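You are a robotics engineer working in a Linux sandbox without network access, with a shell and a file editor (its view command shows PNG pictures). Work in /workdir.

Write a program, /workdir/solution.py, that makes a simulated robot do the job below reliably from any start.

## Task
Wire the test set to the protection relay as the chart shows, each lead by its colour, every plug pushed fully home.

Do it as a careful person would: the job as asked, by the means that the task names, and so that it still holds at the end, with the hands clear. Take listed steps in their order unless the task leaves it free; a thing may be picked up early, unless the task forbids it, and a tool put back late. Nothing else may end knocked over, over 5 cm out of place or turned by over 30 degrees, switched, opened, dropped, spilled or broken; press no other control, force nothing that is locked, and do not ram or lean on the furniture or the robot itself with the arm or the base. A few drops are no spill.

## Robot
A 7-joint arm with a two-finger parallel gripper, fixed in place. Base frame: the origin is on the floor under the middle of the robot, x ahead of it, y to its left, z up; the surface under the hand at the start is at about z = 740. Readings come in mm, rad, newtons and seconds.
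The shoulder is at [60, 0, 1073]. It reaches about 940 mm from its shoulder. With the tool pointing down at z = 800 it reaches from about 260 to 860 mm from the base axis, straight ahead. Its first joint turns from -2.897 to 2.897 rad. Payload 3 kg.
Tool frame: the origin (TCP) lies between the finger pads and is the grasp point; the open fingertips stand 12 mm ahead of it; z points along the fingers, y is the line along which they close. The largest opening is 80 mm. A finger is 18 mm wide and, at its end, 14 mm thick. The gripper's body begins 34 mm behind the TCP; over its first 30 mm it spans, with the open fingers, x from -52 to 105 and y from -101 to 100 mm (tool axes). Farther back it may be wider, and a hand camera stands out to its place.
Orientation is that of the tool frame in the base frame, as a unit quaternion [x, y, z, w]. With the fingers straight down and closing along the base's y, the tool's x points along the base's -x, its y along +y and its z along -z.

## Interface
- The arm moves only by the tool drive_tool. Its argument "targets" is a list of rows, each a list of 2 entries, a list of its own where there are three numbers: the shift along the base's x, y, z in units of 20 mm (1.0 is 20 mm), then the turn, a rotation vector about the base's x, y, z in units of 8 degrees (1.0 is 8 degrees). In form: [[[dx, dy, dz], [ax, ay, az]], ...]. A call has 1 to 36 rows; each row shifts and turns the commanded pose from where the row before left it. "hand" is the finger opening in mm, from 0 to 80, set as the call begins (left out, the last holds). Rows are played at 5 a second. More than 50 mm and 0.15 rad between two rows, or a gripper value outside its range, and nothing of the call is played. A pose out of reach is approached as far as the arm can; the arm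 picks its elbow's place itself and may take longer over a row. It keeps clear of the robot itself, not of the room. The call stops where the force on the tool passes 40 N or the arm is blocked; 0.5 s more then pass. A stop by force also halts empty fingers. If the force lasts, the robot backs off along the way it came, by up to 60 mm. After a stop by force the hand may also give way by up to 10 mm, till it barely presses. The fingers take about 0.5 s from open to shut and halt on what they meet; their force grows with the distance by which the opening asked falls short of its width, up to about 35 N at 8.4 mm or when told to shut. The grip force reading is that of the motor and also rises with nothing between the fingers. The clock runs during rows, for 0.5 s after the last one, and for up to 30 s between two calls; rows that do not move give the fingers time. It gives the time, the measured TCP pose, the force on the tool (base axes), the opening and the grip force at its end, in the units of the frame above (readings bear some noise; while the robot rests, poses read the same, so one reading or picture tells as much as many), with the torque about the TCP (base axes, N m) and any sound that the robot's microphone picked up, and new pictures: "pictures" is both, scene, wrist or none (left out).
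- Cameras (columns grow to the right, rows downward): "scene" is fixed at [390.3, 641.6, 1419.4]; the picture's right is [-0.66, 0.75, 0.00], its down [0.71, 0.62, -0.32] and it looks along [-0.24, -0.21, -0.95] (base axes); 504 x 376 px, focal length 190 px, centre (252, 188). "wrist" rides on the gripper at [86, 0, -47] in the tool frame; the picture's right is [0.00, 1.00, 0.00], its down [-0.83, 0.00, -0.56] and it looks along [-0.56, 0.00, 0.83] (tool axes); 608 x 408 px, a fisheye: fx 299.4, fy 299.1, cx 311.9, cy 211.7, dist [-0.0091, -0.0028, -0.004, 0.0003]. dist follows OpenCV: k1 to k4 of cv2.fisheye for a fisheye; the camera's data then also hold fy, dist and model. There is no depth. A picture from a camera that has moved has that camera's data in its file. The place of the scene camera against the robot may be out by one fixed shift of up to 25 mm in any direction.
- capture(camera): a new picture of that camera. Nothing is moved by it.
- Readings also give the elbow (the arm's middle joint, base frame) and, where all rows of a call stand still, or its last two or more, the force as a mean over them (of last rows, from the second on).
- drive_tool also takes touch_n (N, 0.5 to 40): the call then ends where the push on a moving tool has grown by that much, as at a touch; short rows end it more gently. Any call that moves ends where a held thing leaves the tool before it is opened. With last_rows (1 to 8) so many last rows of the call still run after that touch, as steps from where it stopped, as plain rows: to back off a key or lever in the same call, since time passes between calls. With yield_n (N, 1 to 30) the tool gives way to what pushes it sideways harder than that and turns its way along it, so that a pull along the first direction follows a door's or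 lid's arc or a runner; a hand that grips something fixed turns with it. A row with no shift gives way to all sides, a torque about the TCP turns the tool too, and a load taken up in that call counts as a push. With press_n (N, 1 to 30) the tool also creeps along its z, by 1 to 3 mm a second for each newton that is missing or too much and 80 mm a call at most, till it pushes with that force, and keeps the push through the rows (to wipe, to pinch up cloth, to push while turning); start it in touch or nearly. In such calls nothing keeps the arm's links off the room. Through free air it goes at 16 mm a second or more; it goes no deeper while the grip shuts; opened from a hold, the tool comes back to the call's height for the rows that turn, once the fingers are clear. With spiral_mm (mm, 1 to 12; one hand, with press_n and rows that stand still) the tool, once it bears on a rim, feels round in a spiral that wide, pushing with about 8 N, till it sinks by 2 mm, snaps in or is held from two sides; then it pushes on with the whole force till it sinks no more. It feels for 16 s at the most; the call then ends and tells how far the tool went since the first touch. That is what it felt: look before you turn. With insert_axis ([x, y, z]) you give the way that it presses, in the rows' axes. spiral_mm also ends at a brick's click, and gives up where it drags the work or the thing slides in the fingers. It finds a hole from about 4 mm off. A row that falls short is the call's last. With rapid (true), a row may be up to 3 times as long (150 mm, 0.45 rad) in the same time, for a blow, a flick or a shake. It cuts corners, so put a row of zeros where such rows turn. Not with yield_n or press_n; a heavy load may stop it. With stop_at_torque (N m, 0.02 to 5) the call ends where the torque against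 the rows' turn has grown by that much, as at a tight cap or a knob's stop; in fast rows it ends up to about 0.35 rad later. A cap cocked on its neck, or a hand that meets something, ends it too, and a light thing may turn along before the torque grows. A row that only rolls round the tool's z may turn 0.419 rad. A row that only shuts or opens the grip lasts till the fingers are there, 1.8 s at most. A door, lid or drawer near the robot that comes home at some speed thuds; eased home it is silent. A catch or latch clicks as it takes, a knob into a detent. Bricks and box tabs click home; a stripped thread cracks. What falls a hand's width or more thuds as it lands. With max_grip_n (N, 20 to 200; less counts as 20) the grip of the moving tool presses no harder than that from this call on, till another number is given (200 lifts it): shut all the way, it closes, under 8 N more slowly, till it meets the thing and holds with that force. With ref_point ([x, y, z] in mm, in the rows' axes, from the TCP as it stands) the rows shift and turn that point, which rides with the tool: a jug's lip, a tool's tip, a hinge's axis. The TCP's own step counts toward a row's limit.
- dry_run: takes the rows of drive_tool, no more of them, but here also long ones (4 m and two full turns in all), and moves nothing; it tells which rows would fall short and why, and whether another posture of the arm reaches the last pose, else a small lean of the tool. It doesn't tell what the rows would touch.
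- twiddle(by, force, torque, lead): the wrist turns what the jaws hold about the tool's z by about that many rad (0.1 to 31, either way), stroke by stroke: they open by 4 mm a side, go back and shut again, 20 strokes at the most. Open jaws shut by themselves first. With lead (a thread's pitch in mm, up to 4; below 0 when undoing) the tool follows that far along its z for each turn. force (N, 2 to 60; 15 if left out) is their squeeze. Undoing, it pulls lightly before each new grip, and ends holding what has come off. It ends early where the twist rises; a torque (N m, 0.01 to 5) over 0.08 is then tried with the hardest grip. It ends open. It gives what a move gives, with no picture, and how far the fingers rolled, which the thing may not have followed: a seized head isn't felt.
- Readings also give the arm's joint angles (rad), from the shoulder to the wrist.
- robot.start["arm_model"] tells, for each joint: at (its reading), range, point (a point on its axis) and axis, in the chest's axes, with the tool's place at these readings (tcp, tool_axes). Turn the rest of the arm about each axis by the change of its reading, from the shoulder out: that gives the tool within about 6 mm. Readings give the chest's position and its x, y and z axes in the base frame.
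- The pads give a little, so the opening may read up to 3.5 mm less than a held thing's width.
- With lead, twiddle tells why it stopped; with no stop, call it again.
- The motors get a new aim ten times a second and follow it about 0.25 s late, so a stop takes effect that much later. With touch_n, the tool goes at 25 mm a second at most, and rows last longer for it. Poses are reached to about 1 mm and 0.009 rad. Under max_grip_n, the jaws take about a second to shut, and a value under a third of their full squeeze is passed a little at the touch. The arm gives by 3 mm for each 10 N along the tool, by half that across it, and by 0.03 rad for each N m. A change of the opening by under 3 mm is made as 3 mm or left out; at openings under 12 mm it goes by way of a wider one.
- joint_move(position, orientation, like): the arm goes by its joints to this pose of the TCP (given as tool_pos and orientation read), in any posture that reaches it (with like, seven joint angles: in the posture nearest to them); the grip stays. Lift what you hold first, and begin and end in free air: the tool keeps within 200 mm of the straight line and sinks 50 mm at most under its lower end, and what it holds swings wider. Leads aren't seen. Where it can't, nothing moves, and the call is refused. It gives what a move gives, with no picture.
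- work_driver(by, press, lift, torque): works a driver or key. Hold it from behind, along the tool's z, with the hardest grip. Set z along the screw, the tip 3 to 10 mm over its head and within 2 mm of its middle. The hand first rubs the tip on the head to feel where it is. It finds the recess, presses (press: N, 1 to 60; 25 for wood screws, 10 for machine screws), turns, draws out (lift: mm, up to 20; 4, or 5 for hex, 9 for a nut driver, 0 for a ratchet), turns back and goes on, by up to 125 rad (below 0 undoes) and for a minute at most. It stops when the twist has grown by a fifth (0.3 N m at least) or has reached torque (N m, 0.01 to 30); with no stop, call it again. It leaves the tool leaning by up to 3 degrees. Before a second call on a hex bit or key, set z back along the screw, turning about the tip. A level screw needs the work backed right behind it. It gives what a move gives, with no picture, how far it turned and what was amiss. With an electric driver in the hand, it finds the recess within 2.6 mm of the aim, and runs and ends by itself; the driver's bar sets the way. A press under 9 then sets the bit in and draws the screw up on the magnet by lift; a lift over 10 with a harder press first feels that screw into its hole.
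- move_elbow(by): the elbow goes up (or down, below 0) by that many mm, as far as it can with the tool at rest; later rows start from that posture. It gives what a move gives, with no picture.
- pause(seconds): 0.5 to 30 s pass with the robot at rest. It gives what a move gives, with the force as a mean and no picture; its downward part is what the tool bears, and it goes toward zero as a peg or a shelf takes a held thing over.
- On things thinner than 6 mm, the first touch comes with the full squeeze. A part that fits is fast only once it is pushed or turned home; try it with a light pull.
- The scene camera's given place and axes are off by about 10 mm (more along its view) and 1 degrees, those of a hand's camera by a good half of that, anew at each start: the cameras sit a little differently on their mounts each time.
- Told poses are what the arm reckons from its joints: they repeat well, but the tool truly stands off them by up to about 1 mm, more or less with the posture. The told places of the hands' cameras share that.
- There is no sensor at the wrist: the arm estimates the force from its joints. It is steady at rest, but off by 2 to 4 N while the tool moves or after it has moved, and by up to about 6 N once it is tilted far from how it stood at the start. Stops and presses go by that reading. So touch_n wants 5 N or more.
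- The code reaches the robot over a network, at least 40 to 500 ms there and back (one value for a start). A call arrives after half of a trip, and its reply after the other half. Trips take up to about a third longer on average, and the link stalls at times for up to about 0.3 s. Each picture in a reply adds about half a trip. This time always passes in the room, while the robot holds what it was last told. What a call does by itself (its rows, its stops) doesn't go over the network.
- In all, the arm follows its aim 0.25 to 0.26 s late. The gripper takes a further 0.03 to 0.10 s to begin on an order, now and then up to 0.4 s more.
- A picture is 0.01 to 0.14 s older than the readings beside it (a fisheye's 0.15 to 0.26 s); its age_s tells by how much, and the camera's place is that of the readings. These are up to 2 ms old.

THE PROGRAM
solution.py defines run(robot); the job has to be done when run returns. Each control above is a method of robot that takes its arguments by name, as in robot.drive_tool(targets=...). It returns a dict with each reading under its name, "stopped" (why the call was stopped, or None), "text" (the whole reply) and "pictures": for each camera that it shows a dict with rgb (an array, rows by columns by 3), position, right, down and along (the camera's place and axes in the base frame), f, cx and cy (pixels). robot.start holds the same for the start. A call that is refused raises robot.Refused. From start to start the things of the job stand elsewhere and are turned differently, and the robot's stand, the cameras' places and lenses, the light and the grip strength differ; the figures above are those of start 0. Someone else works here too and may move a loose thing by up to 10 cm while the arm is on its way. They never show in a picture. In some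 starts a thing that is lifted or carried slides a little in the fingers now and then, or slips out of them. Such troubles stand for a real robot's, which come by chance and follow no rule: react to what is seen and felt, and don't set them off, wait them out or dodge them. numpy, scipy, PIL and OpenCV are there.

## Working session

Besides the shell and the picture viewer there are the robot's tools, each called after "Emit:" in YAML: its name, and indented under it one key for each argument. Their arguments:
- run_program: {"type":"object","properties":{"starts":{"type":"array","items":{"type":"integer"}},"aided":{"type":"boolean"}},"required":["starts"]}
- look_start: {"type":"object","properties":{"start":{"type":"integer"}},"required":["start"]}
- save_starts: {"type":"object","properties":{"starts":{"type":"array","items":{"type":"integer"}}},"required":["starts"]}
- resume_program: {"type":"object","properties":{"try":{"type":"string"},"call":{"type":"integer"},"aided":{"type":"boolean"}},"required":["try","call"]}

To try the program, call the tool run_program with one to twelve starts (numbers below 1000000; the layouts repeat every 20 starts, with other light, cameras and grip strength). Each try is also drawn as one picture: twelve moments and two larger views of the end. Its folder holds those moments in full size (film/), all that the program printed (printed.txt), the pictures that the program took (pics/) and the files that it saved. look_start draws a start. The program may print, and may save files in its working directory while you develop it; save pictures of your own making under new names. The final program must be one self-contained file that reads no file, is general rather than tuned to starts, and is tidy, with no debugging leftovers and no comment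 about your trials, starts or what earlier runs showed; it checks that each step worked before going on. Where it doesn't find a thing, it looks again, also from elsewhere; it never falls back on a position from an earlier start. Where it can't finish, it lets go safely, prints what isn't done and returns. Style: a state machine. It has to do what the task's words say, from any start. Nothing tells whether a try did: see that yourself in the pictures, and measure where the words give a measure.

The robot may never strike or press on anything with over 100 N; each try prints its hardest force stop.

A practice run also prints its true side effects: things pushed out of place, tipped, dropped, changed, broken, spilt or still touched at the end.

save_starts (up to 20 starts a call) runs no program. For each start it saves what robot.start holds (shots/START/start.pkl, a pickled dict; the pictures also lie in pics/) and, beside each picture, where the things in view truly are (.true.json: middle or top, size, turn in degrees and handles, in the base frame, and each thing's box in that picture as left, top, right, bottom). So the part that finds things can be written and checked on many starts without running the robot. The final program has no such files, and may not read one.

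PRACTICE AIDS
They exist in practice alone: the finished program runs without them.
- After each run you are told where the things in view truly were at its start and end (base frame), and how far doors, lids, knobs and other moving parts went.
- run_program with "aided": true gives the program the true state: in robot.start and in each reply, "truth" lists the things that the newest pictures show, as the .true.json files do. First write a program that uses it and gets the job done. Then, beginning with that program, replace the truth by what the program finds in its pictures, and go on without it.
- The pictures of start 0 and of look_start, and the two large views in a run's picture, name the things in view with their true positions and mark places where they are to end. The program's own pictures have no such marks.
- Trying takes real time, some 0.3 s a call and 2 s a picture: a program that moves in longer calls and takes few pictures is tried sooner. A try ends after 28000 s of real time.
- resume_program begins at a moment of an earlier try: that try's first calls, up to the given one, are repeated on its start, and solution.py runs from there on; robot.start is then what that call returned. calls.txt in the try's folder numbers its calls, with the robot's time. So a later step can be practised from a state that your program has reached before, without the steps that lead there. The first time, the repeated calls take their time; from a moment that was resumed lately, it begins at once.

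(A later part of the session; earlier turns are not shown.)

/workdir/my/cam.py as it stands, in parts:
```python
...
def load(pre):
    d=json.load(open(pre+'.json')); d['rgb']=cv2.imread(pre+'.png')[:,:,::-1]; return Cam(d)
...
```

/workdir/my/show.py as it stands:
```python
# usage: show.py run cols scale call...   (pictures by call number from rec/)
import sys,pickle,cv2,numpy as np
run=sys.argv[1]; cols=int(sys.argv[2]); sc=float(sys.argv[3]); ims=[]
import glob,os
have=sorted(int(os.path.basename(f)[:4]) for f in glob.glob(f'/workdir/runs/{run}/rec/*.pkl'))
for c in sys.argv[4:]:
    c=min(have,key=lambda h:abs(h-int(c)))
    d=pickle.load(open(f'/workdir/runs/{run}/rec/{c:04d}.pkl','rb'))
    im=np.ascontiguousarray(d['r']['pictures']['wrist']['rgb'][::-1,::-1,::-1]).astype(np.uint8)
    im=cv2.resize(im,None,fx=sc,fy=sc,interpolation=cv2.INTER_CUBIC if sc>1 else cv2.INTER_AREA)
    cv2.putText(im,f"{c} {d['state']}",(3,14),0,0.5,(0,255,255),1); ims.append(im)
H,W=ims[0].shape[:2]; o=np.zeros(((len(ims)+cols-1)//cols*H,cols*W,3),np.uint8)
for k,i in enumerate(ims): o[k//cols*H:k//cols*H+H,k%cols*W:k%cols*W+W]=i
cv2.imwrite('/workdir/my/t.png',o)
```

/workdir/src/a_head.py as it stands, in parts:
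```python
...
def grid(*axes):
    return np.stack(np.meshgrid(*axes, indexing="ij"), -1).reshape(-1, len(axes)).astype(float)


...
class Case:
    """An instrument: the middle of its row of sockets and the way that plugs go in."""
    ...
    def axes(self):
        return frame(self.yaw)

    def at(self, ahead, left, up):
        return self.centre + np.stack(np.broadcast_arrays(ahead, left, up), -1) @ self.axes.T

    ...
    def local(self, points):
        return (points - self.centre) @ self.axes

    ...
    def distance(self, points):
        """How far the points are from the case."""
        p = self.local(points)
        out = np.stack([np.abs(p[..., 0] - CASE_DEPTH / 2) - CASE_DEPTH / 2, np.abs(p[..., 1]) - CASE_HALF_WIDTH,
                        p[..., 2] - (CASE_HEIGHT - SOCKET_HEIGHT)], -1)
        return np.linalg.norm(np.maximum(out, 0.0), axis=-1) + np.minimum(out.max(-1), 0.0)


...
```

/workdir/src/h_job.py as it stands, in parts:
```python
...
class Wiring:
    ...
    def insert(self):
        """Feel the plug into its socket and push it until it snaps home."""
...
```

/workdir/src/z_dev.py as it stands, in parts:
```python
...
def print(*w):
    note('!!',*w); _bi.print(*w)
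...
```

Emit:
run_program:
  starts: [60,61,62,64,73,76,77,78,87,89,92,99]

```text
start 60: the program ran to its end; ended at 928 s after 244 calls; force stops 0; side effects: none; picture: runs/021_start60/film.png
truly, at the start (base frame, mm): red test lead middle [370.0, 311.0, 743.0]; red plug middle [491.0, 388.0, 746.0], turned -66.0 degrees; red plug middle [509.0, 347.0, 746.0], turned -66.0 degrees; yellow test lead middle [183.0, 701.0, 742.0]; yellow plug middle [308.0, 773.0, 746.0], turned -69.0 degrees; yellow plug middle [324.0, 731.0, 746.0], turned -69.0 degrees; blue test lead middle [476.0, 198.0, 743.0]; blue plug middle [561.0, 314.0, 746.0], turned -45.0 degrees; blue plug middle [592.0, 282.0, 746.0], turned -45.0 degrees; black test lead middle [281.0, 416.0, 743.0]; black plug middle [335.0, 555.0, 746.0], turned -31.0 degrees; black plug middle [371.0, 520.0, 746.0], turned -24.0 degrees; green test lead middle [560.0, 73.0, 743.0]; green plug middle [587.0, 214.0, 746.0], turned -20.0 degrees; green plug middle [629.0, 199.0, 746.0], turned -20.0 degrees; white test lead middle [328.0, 382.0, 743.0]
truly, at the end (base frame, mm): red test lead middle [383.0, 461.0, 769.0]; red plug middle [553.0, 433.0, 785.0], turned -45.0 degrees; red plug middle [346.0, 629.0, 785.0], turned -43.0 degrees; yellow test lead middle [430.0, 426.0, 773.0]; yellow plug middle [374.0, 603.0, 785.0], turned -43.0 degrees; yellow plug middle [607.0, 379.0, 785.0], turned -45.0 degrees; blue test lead middle [464.0, 382.0, 772.0]; blue plug middle [401.0, 577.0, 785.0], turned -43.0 degrees; blue plug middle [661.0, 326.0, 785.0], turned -45.0 degrees; black test lead middle [446.0, 397.0, 773.0]; black plug middle [580.0, 406.0, 785.0], turned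 135.0 degrees; black plug middle [429.0, 551.0, 785.0], turned 137.0 degrees; green test lead middle [498.0, 341.0, 772.0]; green plug middle [688.0, 299.0, 785.0], turned -45.0 degrees; green plug middle [457.0, 525.0, 785.0], turned -43.0 degrees; white test lead middle [470.0, 349.0, 762.0]
chart: red to 1, yellow to 3, blue to 5, black to 2, green to 6, white to 4
All six leads are wired as the chart shows, every plug home.
wall 2772

start 61: the program ran to its end; ended at 1185 s after 316 calls; force stops 0; side effects: none; picture: runs/021_start61/film.png
truly, at the start (base frame, mm): red test lead middle [469.0, -156.0, 743.0]; red plug middle [608.0, -176.0, 746.0], turned -106.0 degrees; red plug middle [601.0, -221.0, 746.0], turned -106.0 degrees; yellow test lead middle [543.0, 172.0, 743.0]; yellow plug middle [679.0, 218.0, 746.0], turned -80.0 degrees; yellow plug middle [687.0, 173.0, 746.0], turned -80.0 degrees; blue test lead middle [354.0, -234.0, 742.0]; blue plug middle [503.0, -242.0, 746.0], turned -97.0 degrees; blue plug middle [483.0, -269.0, 746.0], turned -93.0 degrees; black test lead middle [418.0, -25.0, 743.0]; black plug middle [556.0, 12.0, 746.0], turned -84.0 degrees; black plug middle [561.0, -32.0, 746.0], turned -84.0 degrees; green test lead middle [436.0, -349.0, 743.0]; green plug middle [577.0, -379.0, 746.0], turned -107.0 degrees; green plug middle [559.0, -419.0, 746.0], turned -119.0 degrees; white test lead middle [450.0, -89.0, 745.0]
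truly, at the end (base frame, mm): red test lead middle [563.0, -40.0, 766.0]; red plug middle [648.0, -185.0, 785.0], turned -90.0 degrees; red plug middle [656.0, 104.0, 785.0], turned -91.0 degrees; yellow test lead middle [558.0, -96.0, 769.0]; yellow plug middle [648.0, -261.0, 785.0], turned -90.0 degrees; yellow plug middle [654.0, 66.0, 785.0], turned -91.0 degrees; blue test lead middle [569.0, -153.0, 772.0]; blue plug middle [648.0, -337.0, 785.0], turned -90.0 degrees; blue plug middle [654.0, 28.0, 785.0], turned -92.0 degrees; black test lead middle [535.0, -107.0, 764.0]; black plug middle [648.0, -223.0, 785.0], turned -90.0 degrees; black plug middle [653.0, -10.0, 785.0], turned -92.0 degrees; green test lead middle [552.0, -208.0, 772.0]; green plug middle [647.0, -375.0, 785.0], turned -90.0 degrees; green plug middle [652.0, -48.0, 785.0], turned -92.0 degrees; white test lead middle [521.0, -191.0, 759.0]
chart: red to 1, yellow to 3, blue to 5, black to 2, green to 6, white to 4
All six leads are wired as the chart shows, every plug home.
wall 3162

start 62: the program ran to its end; ended at 1061 s after 293 calls; force stops 0; side effects: none; picture: runs/021_start62/film.png
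truly, at the start (base frame, mm): red test lead middle [109.0, -413.0, 743.0]; red plug middle [229.0, -491.0, 746.0], turned -132.0 degrees; red plug middle [199.0, -525.0, 746.0], turned -132.0 degrees; yellow test lead middle [423.0, -151.0, 743.0]; yellow plug middle [473.0, -286.0, 746.0], turned -169.0 degrees; yellow plug middle [429.0, -295.0, 746.0], turned -169.0 degrees; blue test lead middle [36.0, -501.0, 743.0]; blue plug middle [165.0, -575.0, 746.0], turned -126.0 degrees; blue plug middle [136.0, -592.0, 746.0], turned -122.0 degrees; black test lead middle [272.0, -245.0, 743.0]; black plug middle [369.0, -350.0, 746.0], turned -146.0 degrees; black plug middle [332.0, -375.0, 746.0], turned -146.0 degrees; green test lead middle [4.0, -531.0, 743.0]; green plug middle [111.0, -644.0, 746.0], turned -140.0 degrees; green plug middle [57.0, -649.0, 746.0], turned -136.0 degrees; white test lead middle [200.0, -311.0, 743.0]
truly, at the end (base frame, mm): red test lead middle [314.0, -395.0, 779.0]; red plug middle [286.0, -557.0, 785.0], turned -133.0 degrees; red plug middle [477.0, -344.0, 785.0], turned -135.0 degrees; yellow test lead middle [262.0, -420.0, 763.0]; yellow plug middle [450.0, -371.0, 785.0], turned -135.0 degrees; yellow plug middle [234.0, -613.0, 785.0], turned -133.0 degrees; blue test lead middle [228.0, -470.0, 767.0]; blue plug middle [423.0, -398.0, 785.0], turned -134.0 degrees; blue plug middle [182.0, -668.0, 785.0], turned -133.0 degrees; black test lead middle [262.0, -418.0, 761.0]; black plug middle [260.0, -585.0, 785.0], turned -134.0 degrees; black plug middle [396.0, -425.0, 785.0], turned -135.0 degrees; green test lead middle [184.0, -501.0, 764.0]; green plug middle [369.0, -452.0, 785.0], turned -135.0 degrees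; green plug middle [156.0, -696.0, 785.0], turned -133.0 degrees; white test lead middle [194.0, -485.0, 759.0]
chart: red to 1, yellow to 3, blue to 5, black to 2, green to 6, white to 4
All six leads are wired as the chart shows, every plug home.
wall 2943

start 64: the program ran to its end; ended at 830 s after 224 calls; force stops 0; side effects: none; picture: runs/021_start64/film.png
truly, at the start (base frame, mm): red test lead middle [414.0, 318.0, 743.0]; red plug middle [552.0, 362.0, 746.0], turned -78.0 degrees; red plug middle [555.0, 325.0, 746.0], turned -77.0 degrees; yellow test lead middle [200.0, 488.0, 743.0]; yellow plug middle [284.0, 605.0, 746.0], turned -45.0 degrees; yellow plug middle [316.0, 573.0, 746.0], turned -45.0 degrees; blue test lead middle [484.0, 170.0, 743.0]; blue plug middle [594.0, 261.0, 746.0], turned -59.0 degrees; blue plug middle [617.0, 223.0, 746.0], turned -59.0 degrees; black test lead middle [300.0, 413.0, 743.0]; black plug middle [371.0, 538.0, 746.0], turned -38.0 degrees; black plug middle [406.0, 510.0, 746.0], turned -38.0 degrees; green test lead middle [547.0, 54.0, 743.0]; green plug middle [634.0, 169.0, 746.0], turned -46.0 degrees; green plug middle [665.0, 137.0, 746.0], turned -46.0 degrees; white test lead middle [387.0, 352.0, 745.0]
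truly, at the end (base frame, mm): red test lead middle [445.0, 422.0, 775.0]; red plug middle [595.0, 399.0, 785.0], turned -48.0 degrees; red plug middle [397.0, 601.0, 785.0], turned -45.0 degrees; yellow test lead middle [463.0, 391.0, 773.0]; yellow plug middle [646.0, 343.0, 785.0], turned -48.0 degrees; yellow plug middle [424.0, 574.0, 785.0], turned -45.0 degrees; blue test lead middle [499.0, 350.0, 783.0]; blue plug middle [450.0, 547.0, 785.0], turned -45.0 degrees; blue plug middle [697.0, 287.0, 785.0], turned -48.0 degrees; black test lead middle [468.0, 366.0, 779.0]; black plug middle [620.0, 371.0, 785.0], turned -48.0 degrees; black plug middle [477.0, 520.0, 785.0], turned -45.0 degrees; green test lead middle [544.0, 310.0, 771.0]; green plug middle [722.0, 258.0, 785.0], turned -48.0 degrees; green plug middle [504.0, 493.0, 785.0], turned -45.0 degrees; white test lead middle [504.0, 352.0, 766.0]
chart: red to 1, yellow to 3, blue to 5, black to 2, green to 6, white to 4
All six leads are wired as the chart shows, every plug home.
wall 2532

start 73: the program ran to its end; ended at 1273 s after 343 calls; force stops 5, the hardest at 54 N; side effects: none; picture: runs/021_start73/film.png
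truly, at the start (base frame, mm): red test lead middle [433.0, 227.0, 743.0]; red plug middle [536.0, 318.0, 746.0], turned -56.0 degrees; red plug middle [565.0, 294.0, 746.0], turned -56.0 degrees; yellow test lead middle [298.0, 377.0, 745.0]; yellow plug middle [336.0, 522.0, 746.0], turned -24.0 degrees; yellow plug middle [366.0, 495.0, 746.0], turned -19.0 degrees; blue test lead middle [547.0, 116.0, 743.0]; blue plug middle [600.0, 249.0, 746.0], turned -31.0 degrees; blue plug middle [638.0, 226.0, 746.0], turned -31.0 degrees; black test lead middle [326.0, 352.0, 743.0]; black plug middle [428.0, 456.0, 746.0], turned -53.0 degrees; black plug middle [451.0, 416.0, 746.0], turned -45.0 degrees; green test lead middle [627.0, 52.0, 743.0]; green plug middle [701.0, 175.0, 746.0], turned -40.0 degrees; green plug middle [735.0, 146.0, 746.0], turned -40.0 degrees; white test lead middle [410.0, 282.0, 743.0]
truly, at the end (base frame, mm): red test lead middle [460.0, 387.0, 772.0]; red plug middle [427.0, 571.0, 785.0], turned -44.0 degrees; red plug middle [613.0, 357.0, 785.0], turned -45.0 degrees; yellow test lead middle [497.0, 374.0, 784.0]; yellow plug middle [454.0, 545.0, 785.0], turned 137.0 degrees; yellow plug middle [666.0, 303.0, 785.0], turned 134.0 degrees; blue test lead middle [533.0, 317.0, 770.0]; blue plug middle [481.0, 518.0, 785.0], turned -44.0 degrees; blue plug middle [719.0, 248.0, 785.0], turned -46.0 degrees; black test lead middle [484.0, 342.0, 766.0]; black plug middle [639.0, 330.0, 785.0], turned -46.0 degrees; black plug middle [508.0, 492.0, 785.0], turned -44.0 degrees; green test lead middle [571.0, 279.0, 778.0]; green plug middle [746.0, 221.0, 785.0], turned -46.0 degrees; green plug middle [536.0, 465.0, 785.0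], turned -44.0 degrees; white test lead middle [535.0, 269.0, 759.0]
chart: red to 1, yellow to 3, blue to 5, black to 2, green to 6, white to 4
white lead: the plug did not go home
green lead: the plug did not go home
All six leads are wired as the chart shows, every plug home.
wall 3797

start 76: the program ran to its end; ended at 1226 s after 322 calls; force stops 0; side effects: none; picture: runs/021_start76/film.png
truly, at the start (base frame, mm): red test lead middle [371.0, -60.0, 743.0]; red plug middle [513.0, -42.0, 746.0], turned -92.0 degrees; red plug middle [511.0, -87.0, 746.0], turned -92.0 degrees; yellow test lead middle [417.0, 162.0, 743.0]; yellow plug middle [559.0, 184.0, 746.0], turned -90.0 degrees; yellow plug middle [559.0, 139.0, 746.0], turned -90.0 degrees; blue test lead middle [443.0, -148.0, 743.0]; blue plug middle [586.0, -140.0, 746.0], turned -96.0 degrees; blue plug middle [582.0, -185.0, 746.0], turned -96.0 degrees; black test lead middle [429.0, 57.0, 743.0]; black plug middle [572.0, 65.0, 746.0], turned -96.0 degrees; black plug middle [568.0, 20.0, 746.0], turned -96.0 degrees; green test lead middle [417.0, -396.0, 743.0]; green plug middle [540.0, -323.0, 746.0], turned -68.0 degrees; green plug middle [557.0, -365.0, 746.0], turned -68.0 degrees; white test lead middle [451.0, -40.0, 743.0]
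truly, at the end (base frame, mm): red test lead middle [563.0, 3.0, 770.0]; red plug middle [647.0, 145.0, 785.0], turned -90.0 degrees; red plug middle [640.0, -141.0, 785.0], turned -90.0 degrees; yellow test lead middle [547.0, -54.0, 770.0]; yellow plug middle [641.0, -217.0, 785.0], turned -90.0 degrees; yellow plug middle [648.0, 107.0, 785.0], turned -90.0 degrees; blue test lead middle [552.0, -110.0, 761.0]; blue plug middle [648.0, 69.0, 785.0], turned -90.0 degrees; blue plug middle [641.0, -293.0, 785.0], turned -90.0 degrees; black test lead middle [532.0, -71.0, 758.0]; black plug middle [640.0, -179.0, 785.0], turned -90.0 degrees; black plug middle [648.0, 31.0, 785.0], turned -90.0 degrees; green test lead middle [548.0, -168.0, 769.0]; green plug middle [641.0, -331.0, 785.0], turned -90.0 degrees; green plug middle [648.0, -7.0, 785.0], turned -90.0 degrees; white test lead middle [531.0, -149.0, 758.0]
chart: red to 1, yellow to 3, blue to 5, black to 2, green to 6, white to 4
red lead: the plug did not go home
red lead: the hand met something on its way down
All six leads are wired as the chart shows, every plug home.
wall 3350

start 77: the program ran to its end; ended at 1096 s after 288 calls; force stops 0; side effects: none; picture: runs/021_start77/film.png
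truly, at the start (base frame, mm): red test lead middle [391.0, 305.0, 743.0]; red plug middle [484.0, 415.0, 746.0], turned -49.0 degrees; red plug middle [513.0, 381.0, 746.0], turned -49.0 degrees; yellow test lead middle [209.0, 662.0, 743.0]; yellow plug middle [318.0, 755.0, 746.0], turned -59.0 degrees; yellow plug middle [342.0, 716.0, 746.0], turned -59.0 degrees; blue test lead middle [471.0, 238.0, 743.0]; blue plug middle [548.0, 359.0, 746.0], turned -42.0 degrees; blue plug middle [582.0, 329.0, 746.0], turned -42.0 degrees; black test lead middle [336.0, 463.0, 743.0]; black plug middle [420.0, 578.0, 746.0], turned -45.0 degrees; black plug middle [452.0, 546.0, 746.0], turned -45.0 degrees; green test lead middle [660.0, 149.0, 743.0]; green plug middle [682.0, 291.0, 746.0], turned -18.0 degrees; green plug middle [724.0, 277.0, 746.0], turned -18.0 degrees; white test lead middle [359.0, 386.0, 743.0]
truly, at the end (base frame, mm): red test lead middle [446.0, 476.0, 765.0]; red plug middle [389.0, 673.0, 785.0], turned -46.0 degrees; red plug middle [587.0, 467.0, 785.0], turned -42.0 degrees; yellow test lead middle [465.0, 464.0, 772.0]; yellow plug middle [644.0, 417.0, 785.0], turned -42.0 degrees; yellow plug middle [416.0, 646.0, 785.0], turned -45.0 degrees; blue test lead middle [504.0, 424.0, 778.0]; blue plug middle [442.0, 619.0, 785.0], turned -46.0 degrees; blue plug middle [700.0, 367.0, 785.0], turned -42.0 degrees; black test lead middle [454.0, 437.0, 766.0]; black plug middle [616.0, 443.0, 785.0], turned -42.0 degrees; black plug middle [469.0, 592.0, 785.0], turned -46.0 degrees; green test lead middle [546.0, 384.0, 771.0]; green plug middle [729.0, 341.0, 785.0], turned -42.0 degrees; green plug middle [495.0, 564.0, 785.0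], turned -46.0 degrees; white test lead middle [522.0, 387.0, 762.0]
chart: red to 1, yellow to 3, blue to 5, black to 2, green to 6, white to 4
white lead: there is no room for the hand at its plug
white lead: the plug could not be brought to its socket
All six leads are wired as the chart shows, every plug home.
wall 2930

start 78: the program ran to its end; ended at 1086 s after 263 calls; force stops 0; side effects: none; picture: runs/021_start78/film.png
truly, at the start (base frame, mm): red test lead middle [420.0, 256.0, 744.0]; red plug middle [553.0, 307.0, 747.0], turned -82.0 degrees; red plug middle [565.0, 255.0, 747.0], turned -75.0 degrees; yellow test lead middle [219.0, 508.0, 743.0]; yellow plug middle [326.0, 604.0, 746.0], turned -57.0 degrees; yellow plug middle [350.0, 566.0, 746.0], turned -57.0 degrees; blue test lead middle [580.0, 111.0, 743.0]; blue plug middle [645.0, 239.0, 746.0], turned -36.0 degrees; blue plug middle [681.0, 212.0, 746.0], turned -36.0 degrees; black test lead middle [325.0, 357.0, 743.0]; black plug middle [413.0, 470.0, 746.0], turned -47.0 degrees; black plug middle [444.0, 437.0, 746.0], turned -47.0 degrees; green test lead middle [656.0, 64.0, 743.0]; green plug middle [749.0, 173.0, 746.0], turned -49.0 degrees; green plug middle [778.0, 139.0, 746.0], turned -49.0 degrees; white test lead middle [465.0, 233.0, 743.0]
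truly, at the end (base frame, mm): red test lead middle [456.0, 375.0, 765.0]; red plug middle [623.0, 361.0, 785.0], turned -45.0 degrees; red plug middle [420.0, 566.0, 785.0], turned -43.0 degrees; yellow test lead middle [498.0, 357.0, 774.0]; yellow plug middle [678.0, 309.0, 785.0], turned -45.0 degrees; yellow plug middle [448.0, 540.0, 785.0], turned -42.0 degrees; blue test lead middle [534.0, 316.0, 780.0]; blue plug middle [475.0, 514.0, 785.0], turned -42.0 degrees; blue plug middle [731.0, 254.0, 785.0], turned -45.0 degrees; black test lead middle [485.0, 321.0, 761.0]; black plug middle [503.0, 489.0, 785.0], turned -43.0 degrees; black plug middle [651.0, 336.0, 785.0], turned -45.0 degrees; green test lead middle [574.0, 277.0, 774.0]; green plug middle [758.0, 228.0, 785.0], turned -45.0 degrees; green plug middle [531.0, 463.0, 785.0], turned -43.0 degrees; white test lead middle [539.0, 318.0, 768.0]
chart: red to 1, yellow to 3, blue to 5, black to 2, green to 6, white to 4
All six leads are wired as the chart shows, every plug home.
wall 2999

start 87: the program ran to its end; ended at 938 s after 247 calls; force stops 0; side effects: none; picture: runs/021_start87/film.png
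truly, at the start (base frame, mm): red test lead middle [357.0, -74.0, 743.0]; red plug middle [498.0, -48.0, 746.0], turned -89.0 degrees; red plug middle [499.0, -93.0, 746.0], turned -89.0 degrees; yellow test lead middle [385.0, 268.0, 743.0]; yellow plug middle [528.0, 275.0, 746.0], turned -96.0 degrees; yellow plug middle [523.0, 231.0, 746.0], turned -96.0 degrees; blue test lead middle [358.0, -180.0, 743.0]; blue plug middle [501.0, -167.0, 746.0], turned -94.0 degrees; blue plug middle [498.0, -212.0, 746.0], turned -94.0 degrees; black test lead middle [399.0, 35.0, 744.0]; black plug middle [515.0, 123.0, 746.0], turned -61.0 degrees; black plug middle [526.0, 92.0, 746.0], turned -51.0 degrees; green test lead middle [321.0, -332.0, 743.0]; green plug middle [451.0, -271.0, 746.0], turned -74.0 degrees; green plug middle [463.0, -315.0, 746.0], turned -74.0 degrees; white test lead middle [407.0, 5.0, 743.0]
truly, at the end (base frame, mm): red test lead middle [480.0, 52.0, 759.0]; red plug middle [597.0, 195.0, 785.0], turned -90.0 degrees; red plug middle [597.0, -85.0, 785.0], turned -90.0 degrees; yellow test lead middle [507.0, -1.0, 770.0]; yellow plug middle [598.0, -161.0, 785.0], turned -90.0 degrees; yellow plug middle [597.0, 157.0, 785.0], turned -90.0 degrees; blue test lead middle [497.0, -58.0, 777.0]; blue plug middle [597.0, 119.0, 785.0], turned -90.0 degrees; blue plug middle [597.0, -237.0, 785.0], turned -90.0 degrees; black test lead middle [469.0, -20.0, 757.0]; black plug middle [596.0, 81.0, 785.0], turned -90.0 degrees; black plug middle [598.0, -123.0, 785.0], turned -90.0 degrees; green test lead middle [500.0, -116.0, 775.0]; green plug middle [598.0, -275.0, 785.0], turned -90.0 degrees; green plug middle [597.0, 43.0, 785.0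], turned -90.0 degrees; white test lead middle [481.0, -112.0, 767.0]
chart: red to 1, yellow to 3, blue to 5, black to 2, green to 6, white to 4
All six leads are wired as the chart shows, every plug home.
wall 2750

start 89: the program ran to its end; ended at 1587 s after 433 calls; force stops 0; side effects: none; picture: runs/021_start89/film.png
truly, at the start (base frame, mm): red test lead middle [446.0, 302.0, 743.0]; red plug middle [549.0, 393.0, 746.0], turned -60.0 degrees; red plug middle [581.0, 364.0, 746.0], turned -57.0 degrees; yellow test lead middle [340.0, 573.0, 744.0]; yellow plug middle [354.0, 714.0, 746.0], turned -17.0 degrees; yellow plug middle [399.0, 705.0, 746.0], turned -15.0 degrees; blue test lead middle [582.0, 132.0, 744.0]; blue plug middle [602.0, 274.0, 746.0], turned -16.0 degrees; blue plug middle [643.0, 261.0, 746.0], turned -22.0 degrees; black test lead middle [305.0, 491.0, 743.0]; black plug middle [440.0, 532.0, 747.0], turned -84.0 degrees; black plug middle [450.0, 490.0, 746.0], turned -80.0 degrees; green test lead middle [601.0, 104.0, 744.0]; green plug middle [696.0, 207.0, 746.0], turned -49.0 degrees; green plug middle [726.0, 179.0, 746.0], turned -51.0 degrees; white test lead middle [416.0, 357.0, 743.0]
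truly, at the end (base frame, mm): red test lead middle [493.0, 440.0, 762.0]; red plug middle [627.0, 443.0, 785.0], turned -49.0 degrees; red plug middle [426.0, 631.0, 785.0], turned -45.0 degrees; yellow test lead middle [506.0, 433.0, 770.0]; yellow plug middle [453.0, 604.0, 785.0], turned 152.0 degrees; yellow plug middle [677.0, 386.0, 785.0], turned 131.0 degrees; blue test lead middle [564.0, 402.0, 788.0]; blue plug middle [480.0, 577.0, 785.0], turned -45.0 degrees; blue plug middle [728.0, 330.0, 785.0], turned -49.0 degrees; black test lead middle [495.0, 401.0, 761.0]; black plug middle [652.0, 415.0, 785.0], turned -49.0 degrees; black plug middle [506.0, 550.0, 785.0], turned -45.0 degrees; green test lead middle [600.0, 373.0, 802.0]; green plug middle [533.0, 524.0, 785.0], turned 135.0 degrees; green plug middle [753.0, 301.0, 785.0], turned 131.0 degrees; white test lead middle [592.0, 381.0, 767.0]
chart: red to 1, yellow to 3, blue to 5, black to 2, green to 6, white to 4
white lead: the plug could not be brought to its socket
white lead: the plug could not be brought to its socket
white lead: the hand met something on its way down
white lead: the plug could not be brought to its socket
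white lead: the plug could not be brought to its socket
white lead: it is taken up and laid out anew
yellow lead: the hand met something on its way down
green lead: the fingers shut to 0 mm, not on the lead alone
All six leads are wired as the chart shows, every plug home.
wall 4837

start 92: the program ran to its end; ended at 1247 s after 322 calls; force stops 1, the hardest at 40 N; side effects: none; picture: runs/021_start92/film.png
truly, at the start (base frame, mm): red test lead middle [108.0, -388.0, 743.0]; red plug middle [222.0, -471.0, 746.0], turned -136.0 degrees; red plug middle [196.0, -505.0, 746.0], turned -135.0 degrees; yellow test lead middle [300.0, -229.0, 745.0]; yellow plug middle [442.0, -235.0, 746.0], turned -104.0 degrees; yellow plug middle [436.0, -280.0, 747.0], turned -102.0 degrees; blue test lead middle [32.0, -505.0, 743.0]; blue plug middle [164.0, -560.0, 746.0], turned -122.0 degrees; blue plug middle [141.0, -598.0, 746.0], turned -122.0 degrees; black test lead middle [315.0, -222.0, 743.0]; black plug middle [405.0, -333.0, 746.0], turned -149.0 degrees; black plug middle [366.0, -356.0, 746.0], turned -146.0 degrees; green test lead middle [-70.0, -632.0, 743.0]; green plug middle [73.0, -648.0, 746.0], turned -105.0 degrees; green plug middle [61.0, -691.0, 746.0], turned -105.0 degrees; white test lead middle [189.0, -382.0, 743.0]
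truly, at the end (base frame, mm): red test lead middle [326.0, -385.0, 764.0]; red plug middle [292.0, -553.0, 785.0], turned 45.0 degrees; red plug middle [492.0, -355.0, 785.0], turned 43.0 degrees; yellow test lead middle [279.0, -422.0, 772.0]; yellow plug middle [238.0, -607.0, 785.0], turned -135.0 degrees; yellow plug middle [464.0, -381.0, 785.0], turned -137.0 degrees; blue test lead middle [241.0, -463.0, 779.0]; blue plug middle [436.0, -407.0, 785.0], turned -137.0 degrees; blue plug middle [183.0, -660.0, 785.0], turned -135.0 degrees; black test lead middle [259.0, -424.0, 759.0]; black plug middle [265.0, -580.0, 785.0], turned -135.0 degrees; black plug middle [407.0, -432.0, 785.0], turned -137.0 degrees; green test lead middle [201.0, -500.0, 774.0]; green plug middle [157.0, -688.0, 785.0], turned -135.0 degrees; green plug middle [381.0, -459.0, 785.0], turned -137.0 degrees; white test lead middle [240.0, -470.0, 771.0]
chart: red to 1, yellow to 3, blue to 5, black to 2, green to 6, white to 4
red lead: its cord could not be drawn away
red lead: the fingers shut to 11 mm, not on the lead alone
red lead: the fingers shut to 24 mm, not on the lead alone
red lead: its cord could not be drawn away
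All six leads are wired as the chart shows, every plug home.
wall 3361

start 99: the program ran to its end; ended at 1266 s after 322 calls; force stops 0; side effects: none; picture: runs/021_start99/film.png
truly, at the start (base frame, mm): red test lead middle [361.0, -135.0, 743.0]; red plug middle [504.0, -126.0, 746.0], turned -96.0 degrees; red plug middle [500.0, -171.0, 746.0], turned -96.0 degrees; yellow test lead middle [407.0, 227.0, 743.0]; yellow plug middle [550.0, 211.0, 746.0], turned -105.0 degrees; yellow plug middle [538.0, 168.0, 746.0], turned -105.0 degrees; blue test lead middle [338.0, -238.0, 743.0]; blue plug middle [480.0, -218.0, 746.0], turned -91.0 degrees; blue plug middle [479.0, -263.0, 746.0], turned -91.0 degrees; black test lead middle [360.0, 55.0, 743.0]; black plug middle [494.0, 105.0, 746.0], turned -79.0 degrees; black plug middle [503.0, 61.0, 746.0], turned -79.0 degrees; green test lead middle [454.0, -310.0, 743.0]; green plug middle [559.0, -218.0, 746.0], turned -85.0 degrees; green plug middle [563.0, -263.0, 746.0], turned -85.0 degrees; white test lead middle [410.0, -70.0, 743.0]
truly, at the end (base frame, mm): red test lead middle [517.0, 5.0, 769.0]; red plug middle [598.0, -135.0, 785.0], turned -90.0 degrees; red plug middle [606.0, 145.0, 785.0], turned -91.0 degrees; yellow test lead middle [514.0, -50.0, 772.0]; yellow plug middle [598.0, -211.0, 785.0], turned -90.0 degrees; yellow plug middle [605.0, 107.0, 785.0], turned -91.0 degrees; blue test lead middle [501.0, -105.0, 775.0]; blue plug middle [605.0, 69.0, 785.0], turned -91.0 degrees; blue plug middle [597.0, -287.0, 785.0], turned -90.0 degrees; black test lead middle [484.0, -64.0, 763.0]; black plug middle [597.0, -173.0, 785.0], turned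 -90.0 degrees; black plug middle [603.0, 31.0, 785.0], turned -91.0 degrees; green test lead middle [493.0, -176.0, 776.0]; green plug middle [604.0, -7.0, 785.0], turned -91.0 degrees; green plug middle [598.0, -325.0, 785.0], turned -90.0 degrees; white test lead middle [472.0, -157.0, 765.0]
chart: red to 1, yellow to 3, blue to 5, black to 2, green to 6, white to 4
red lead: the plug slipped in the fingers
green lead: the fingers shut to 18 mm, not on the lead alone
green lead: the fingers shut to 5 mm, not on the lead alone
All six leads are wired as the chart shows, every plug home.
wall 3227
```

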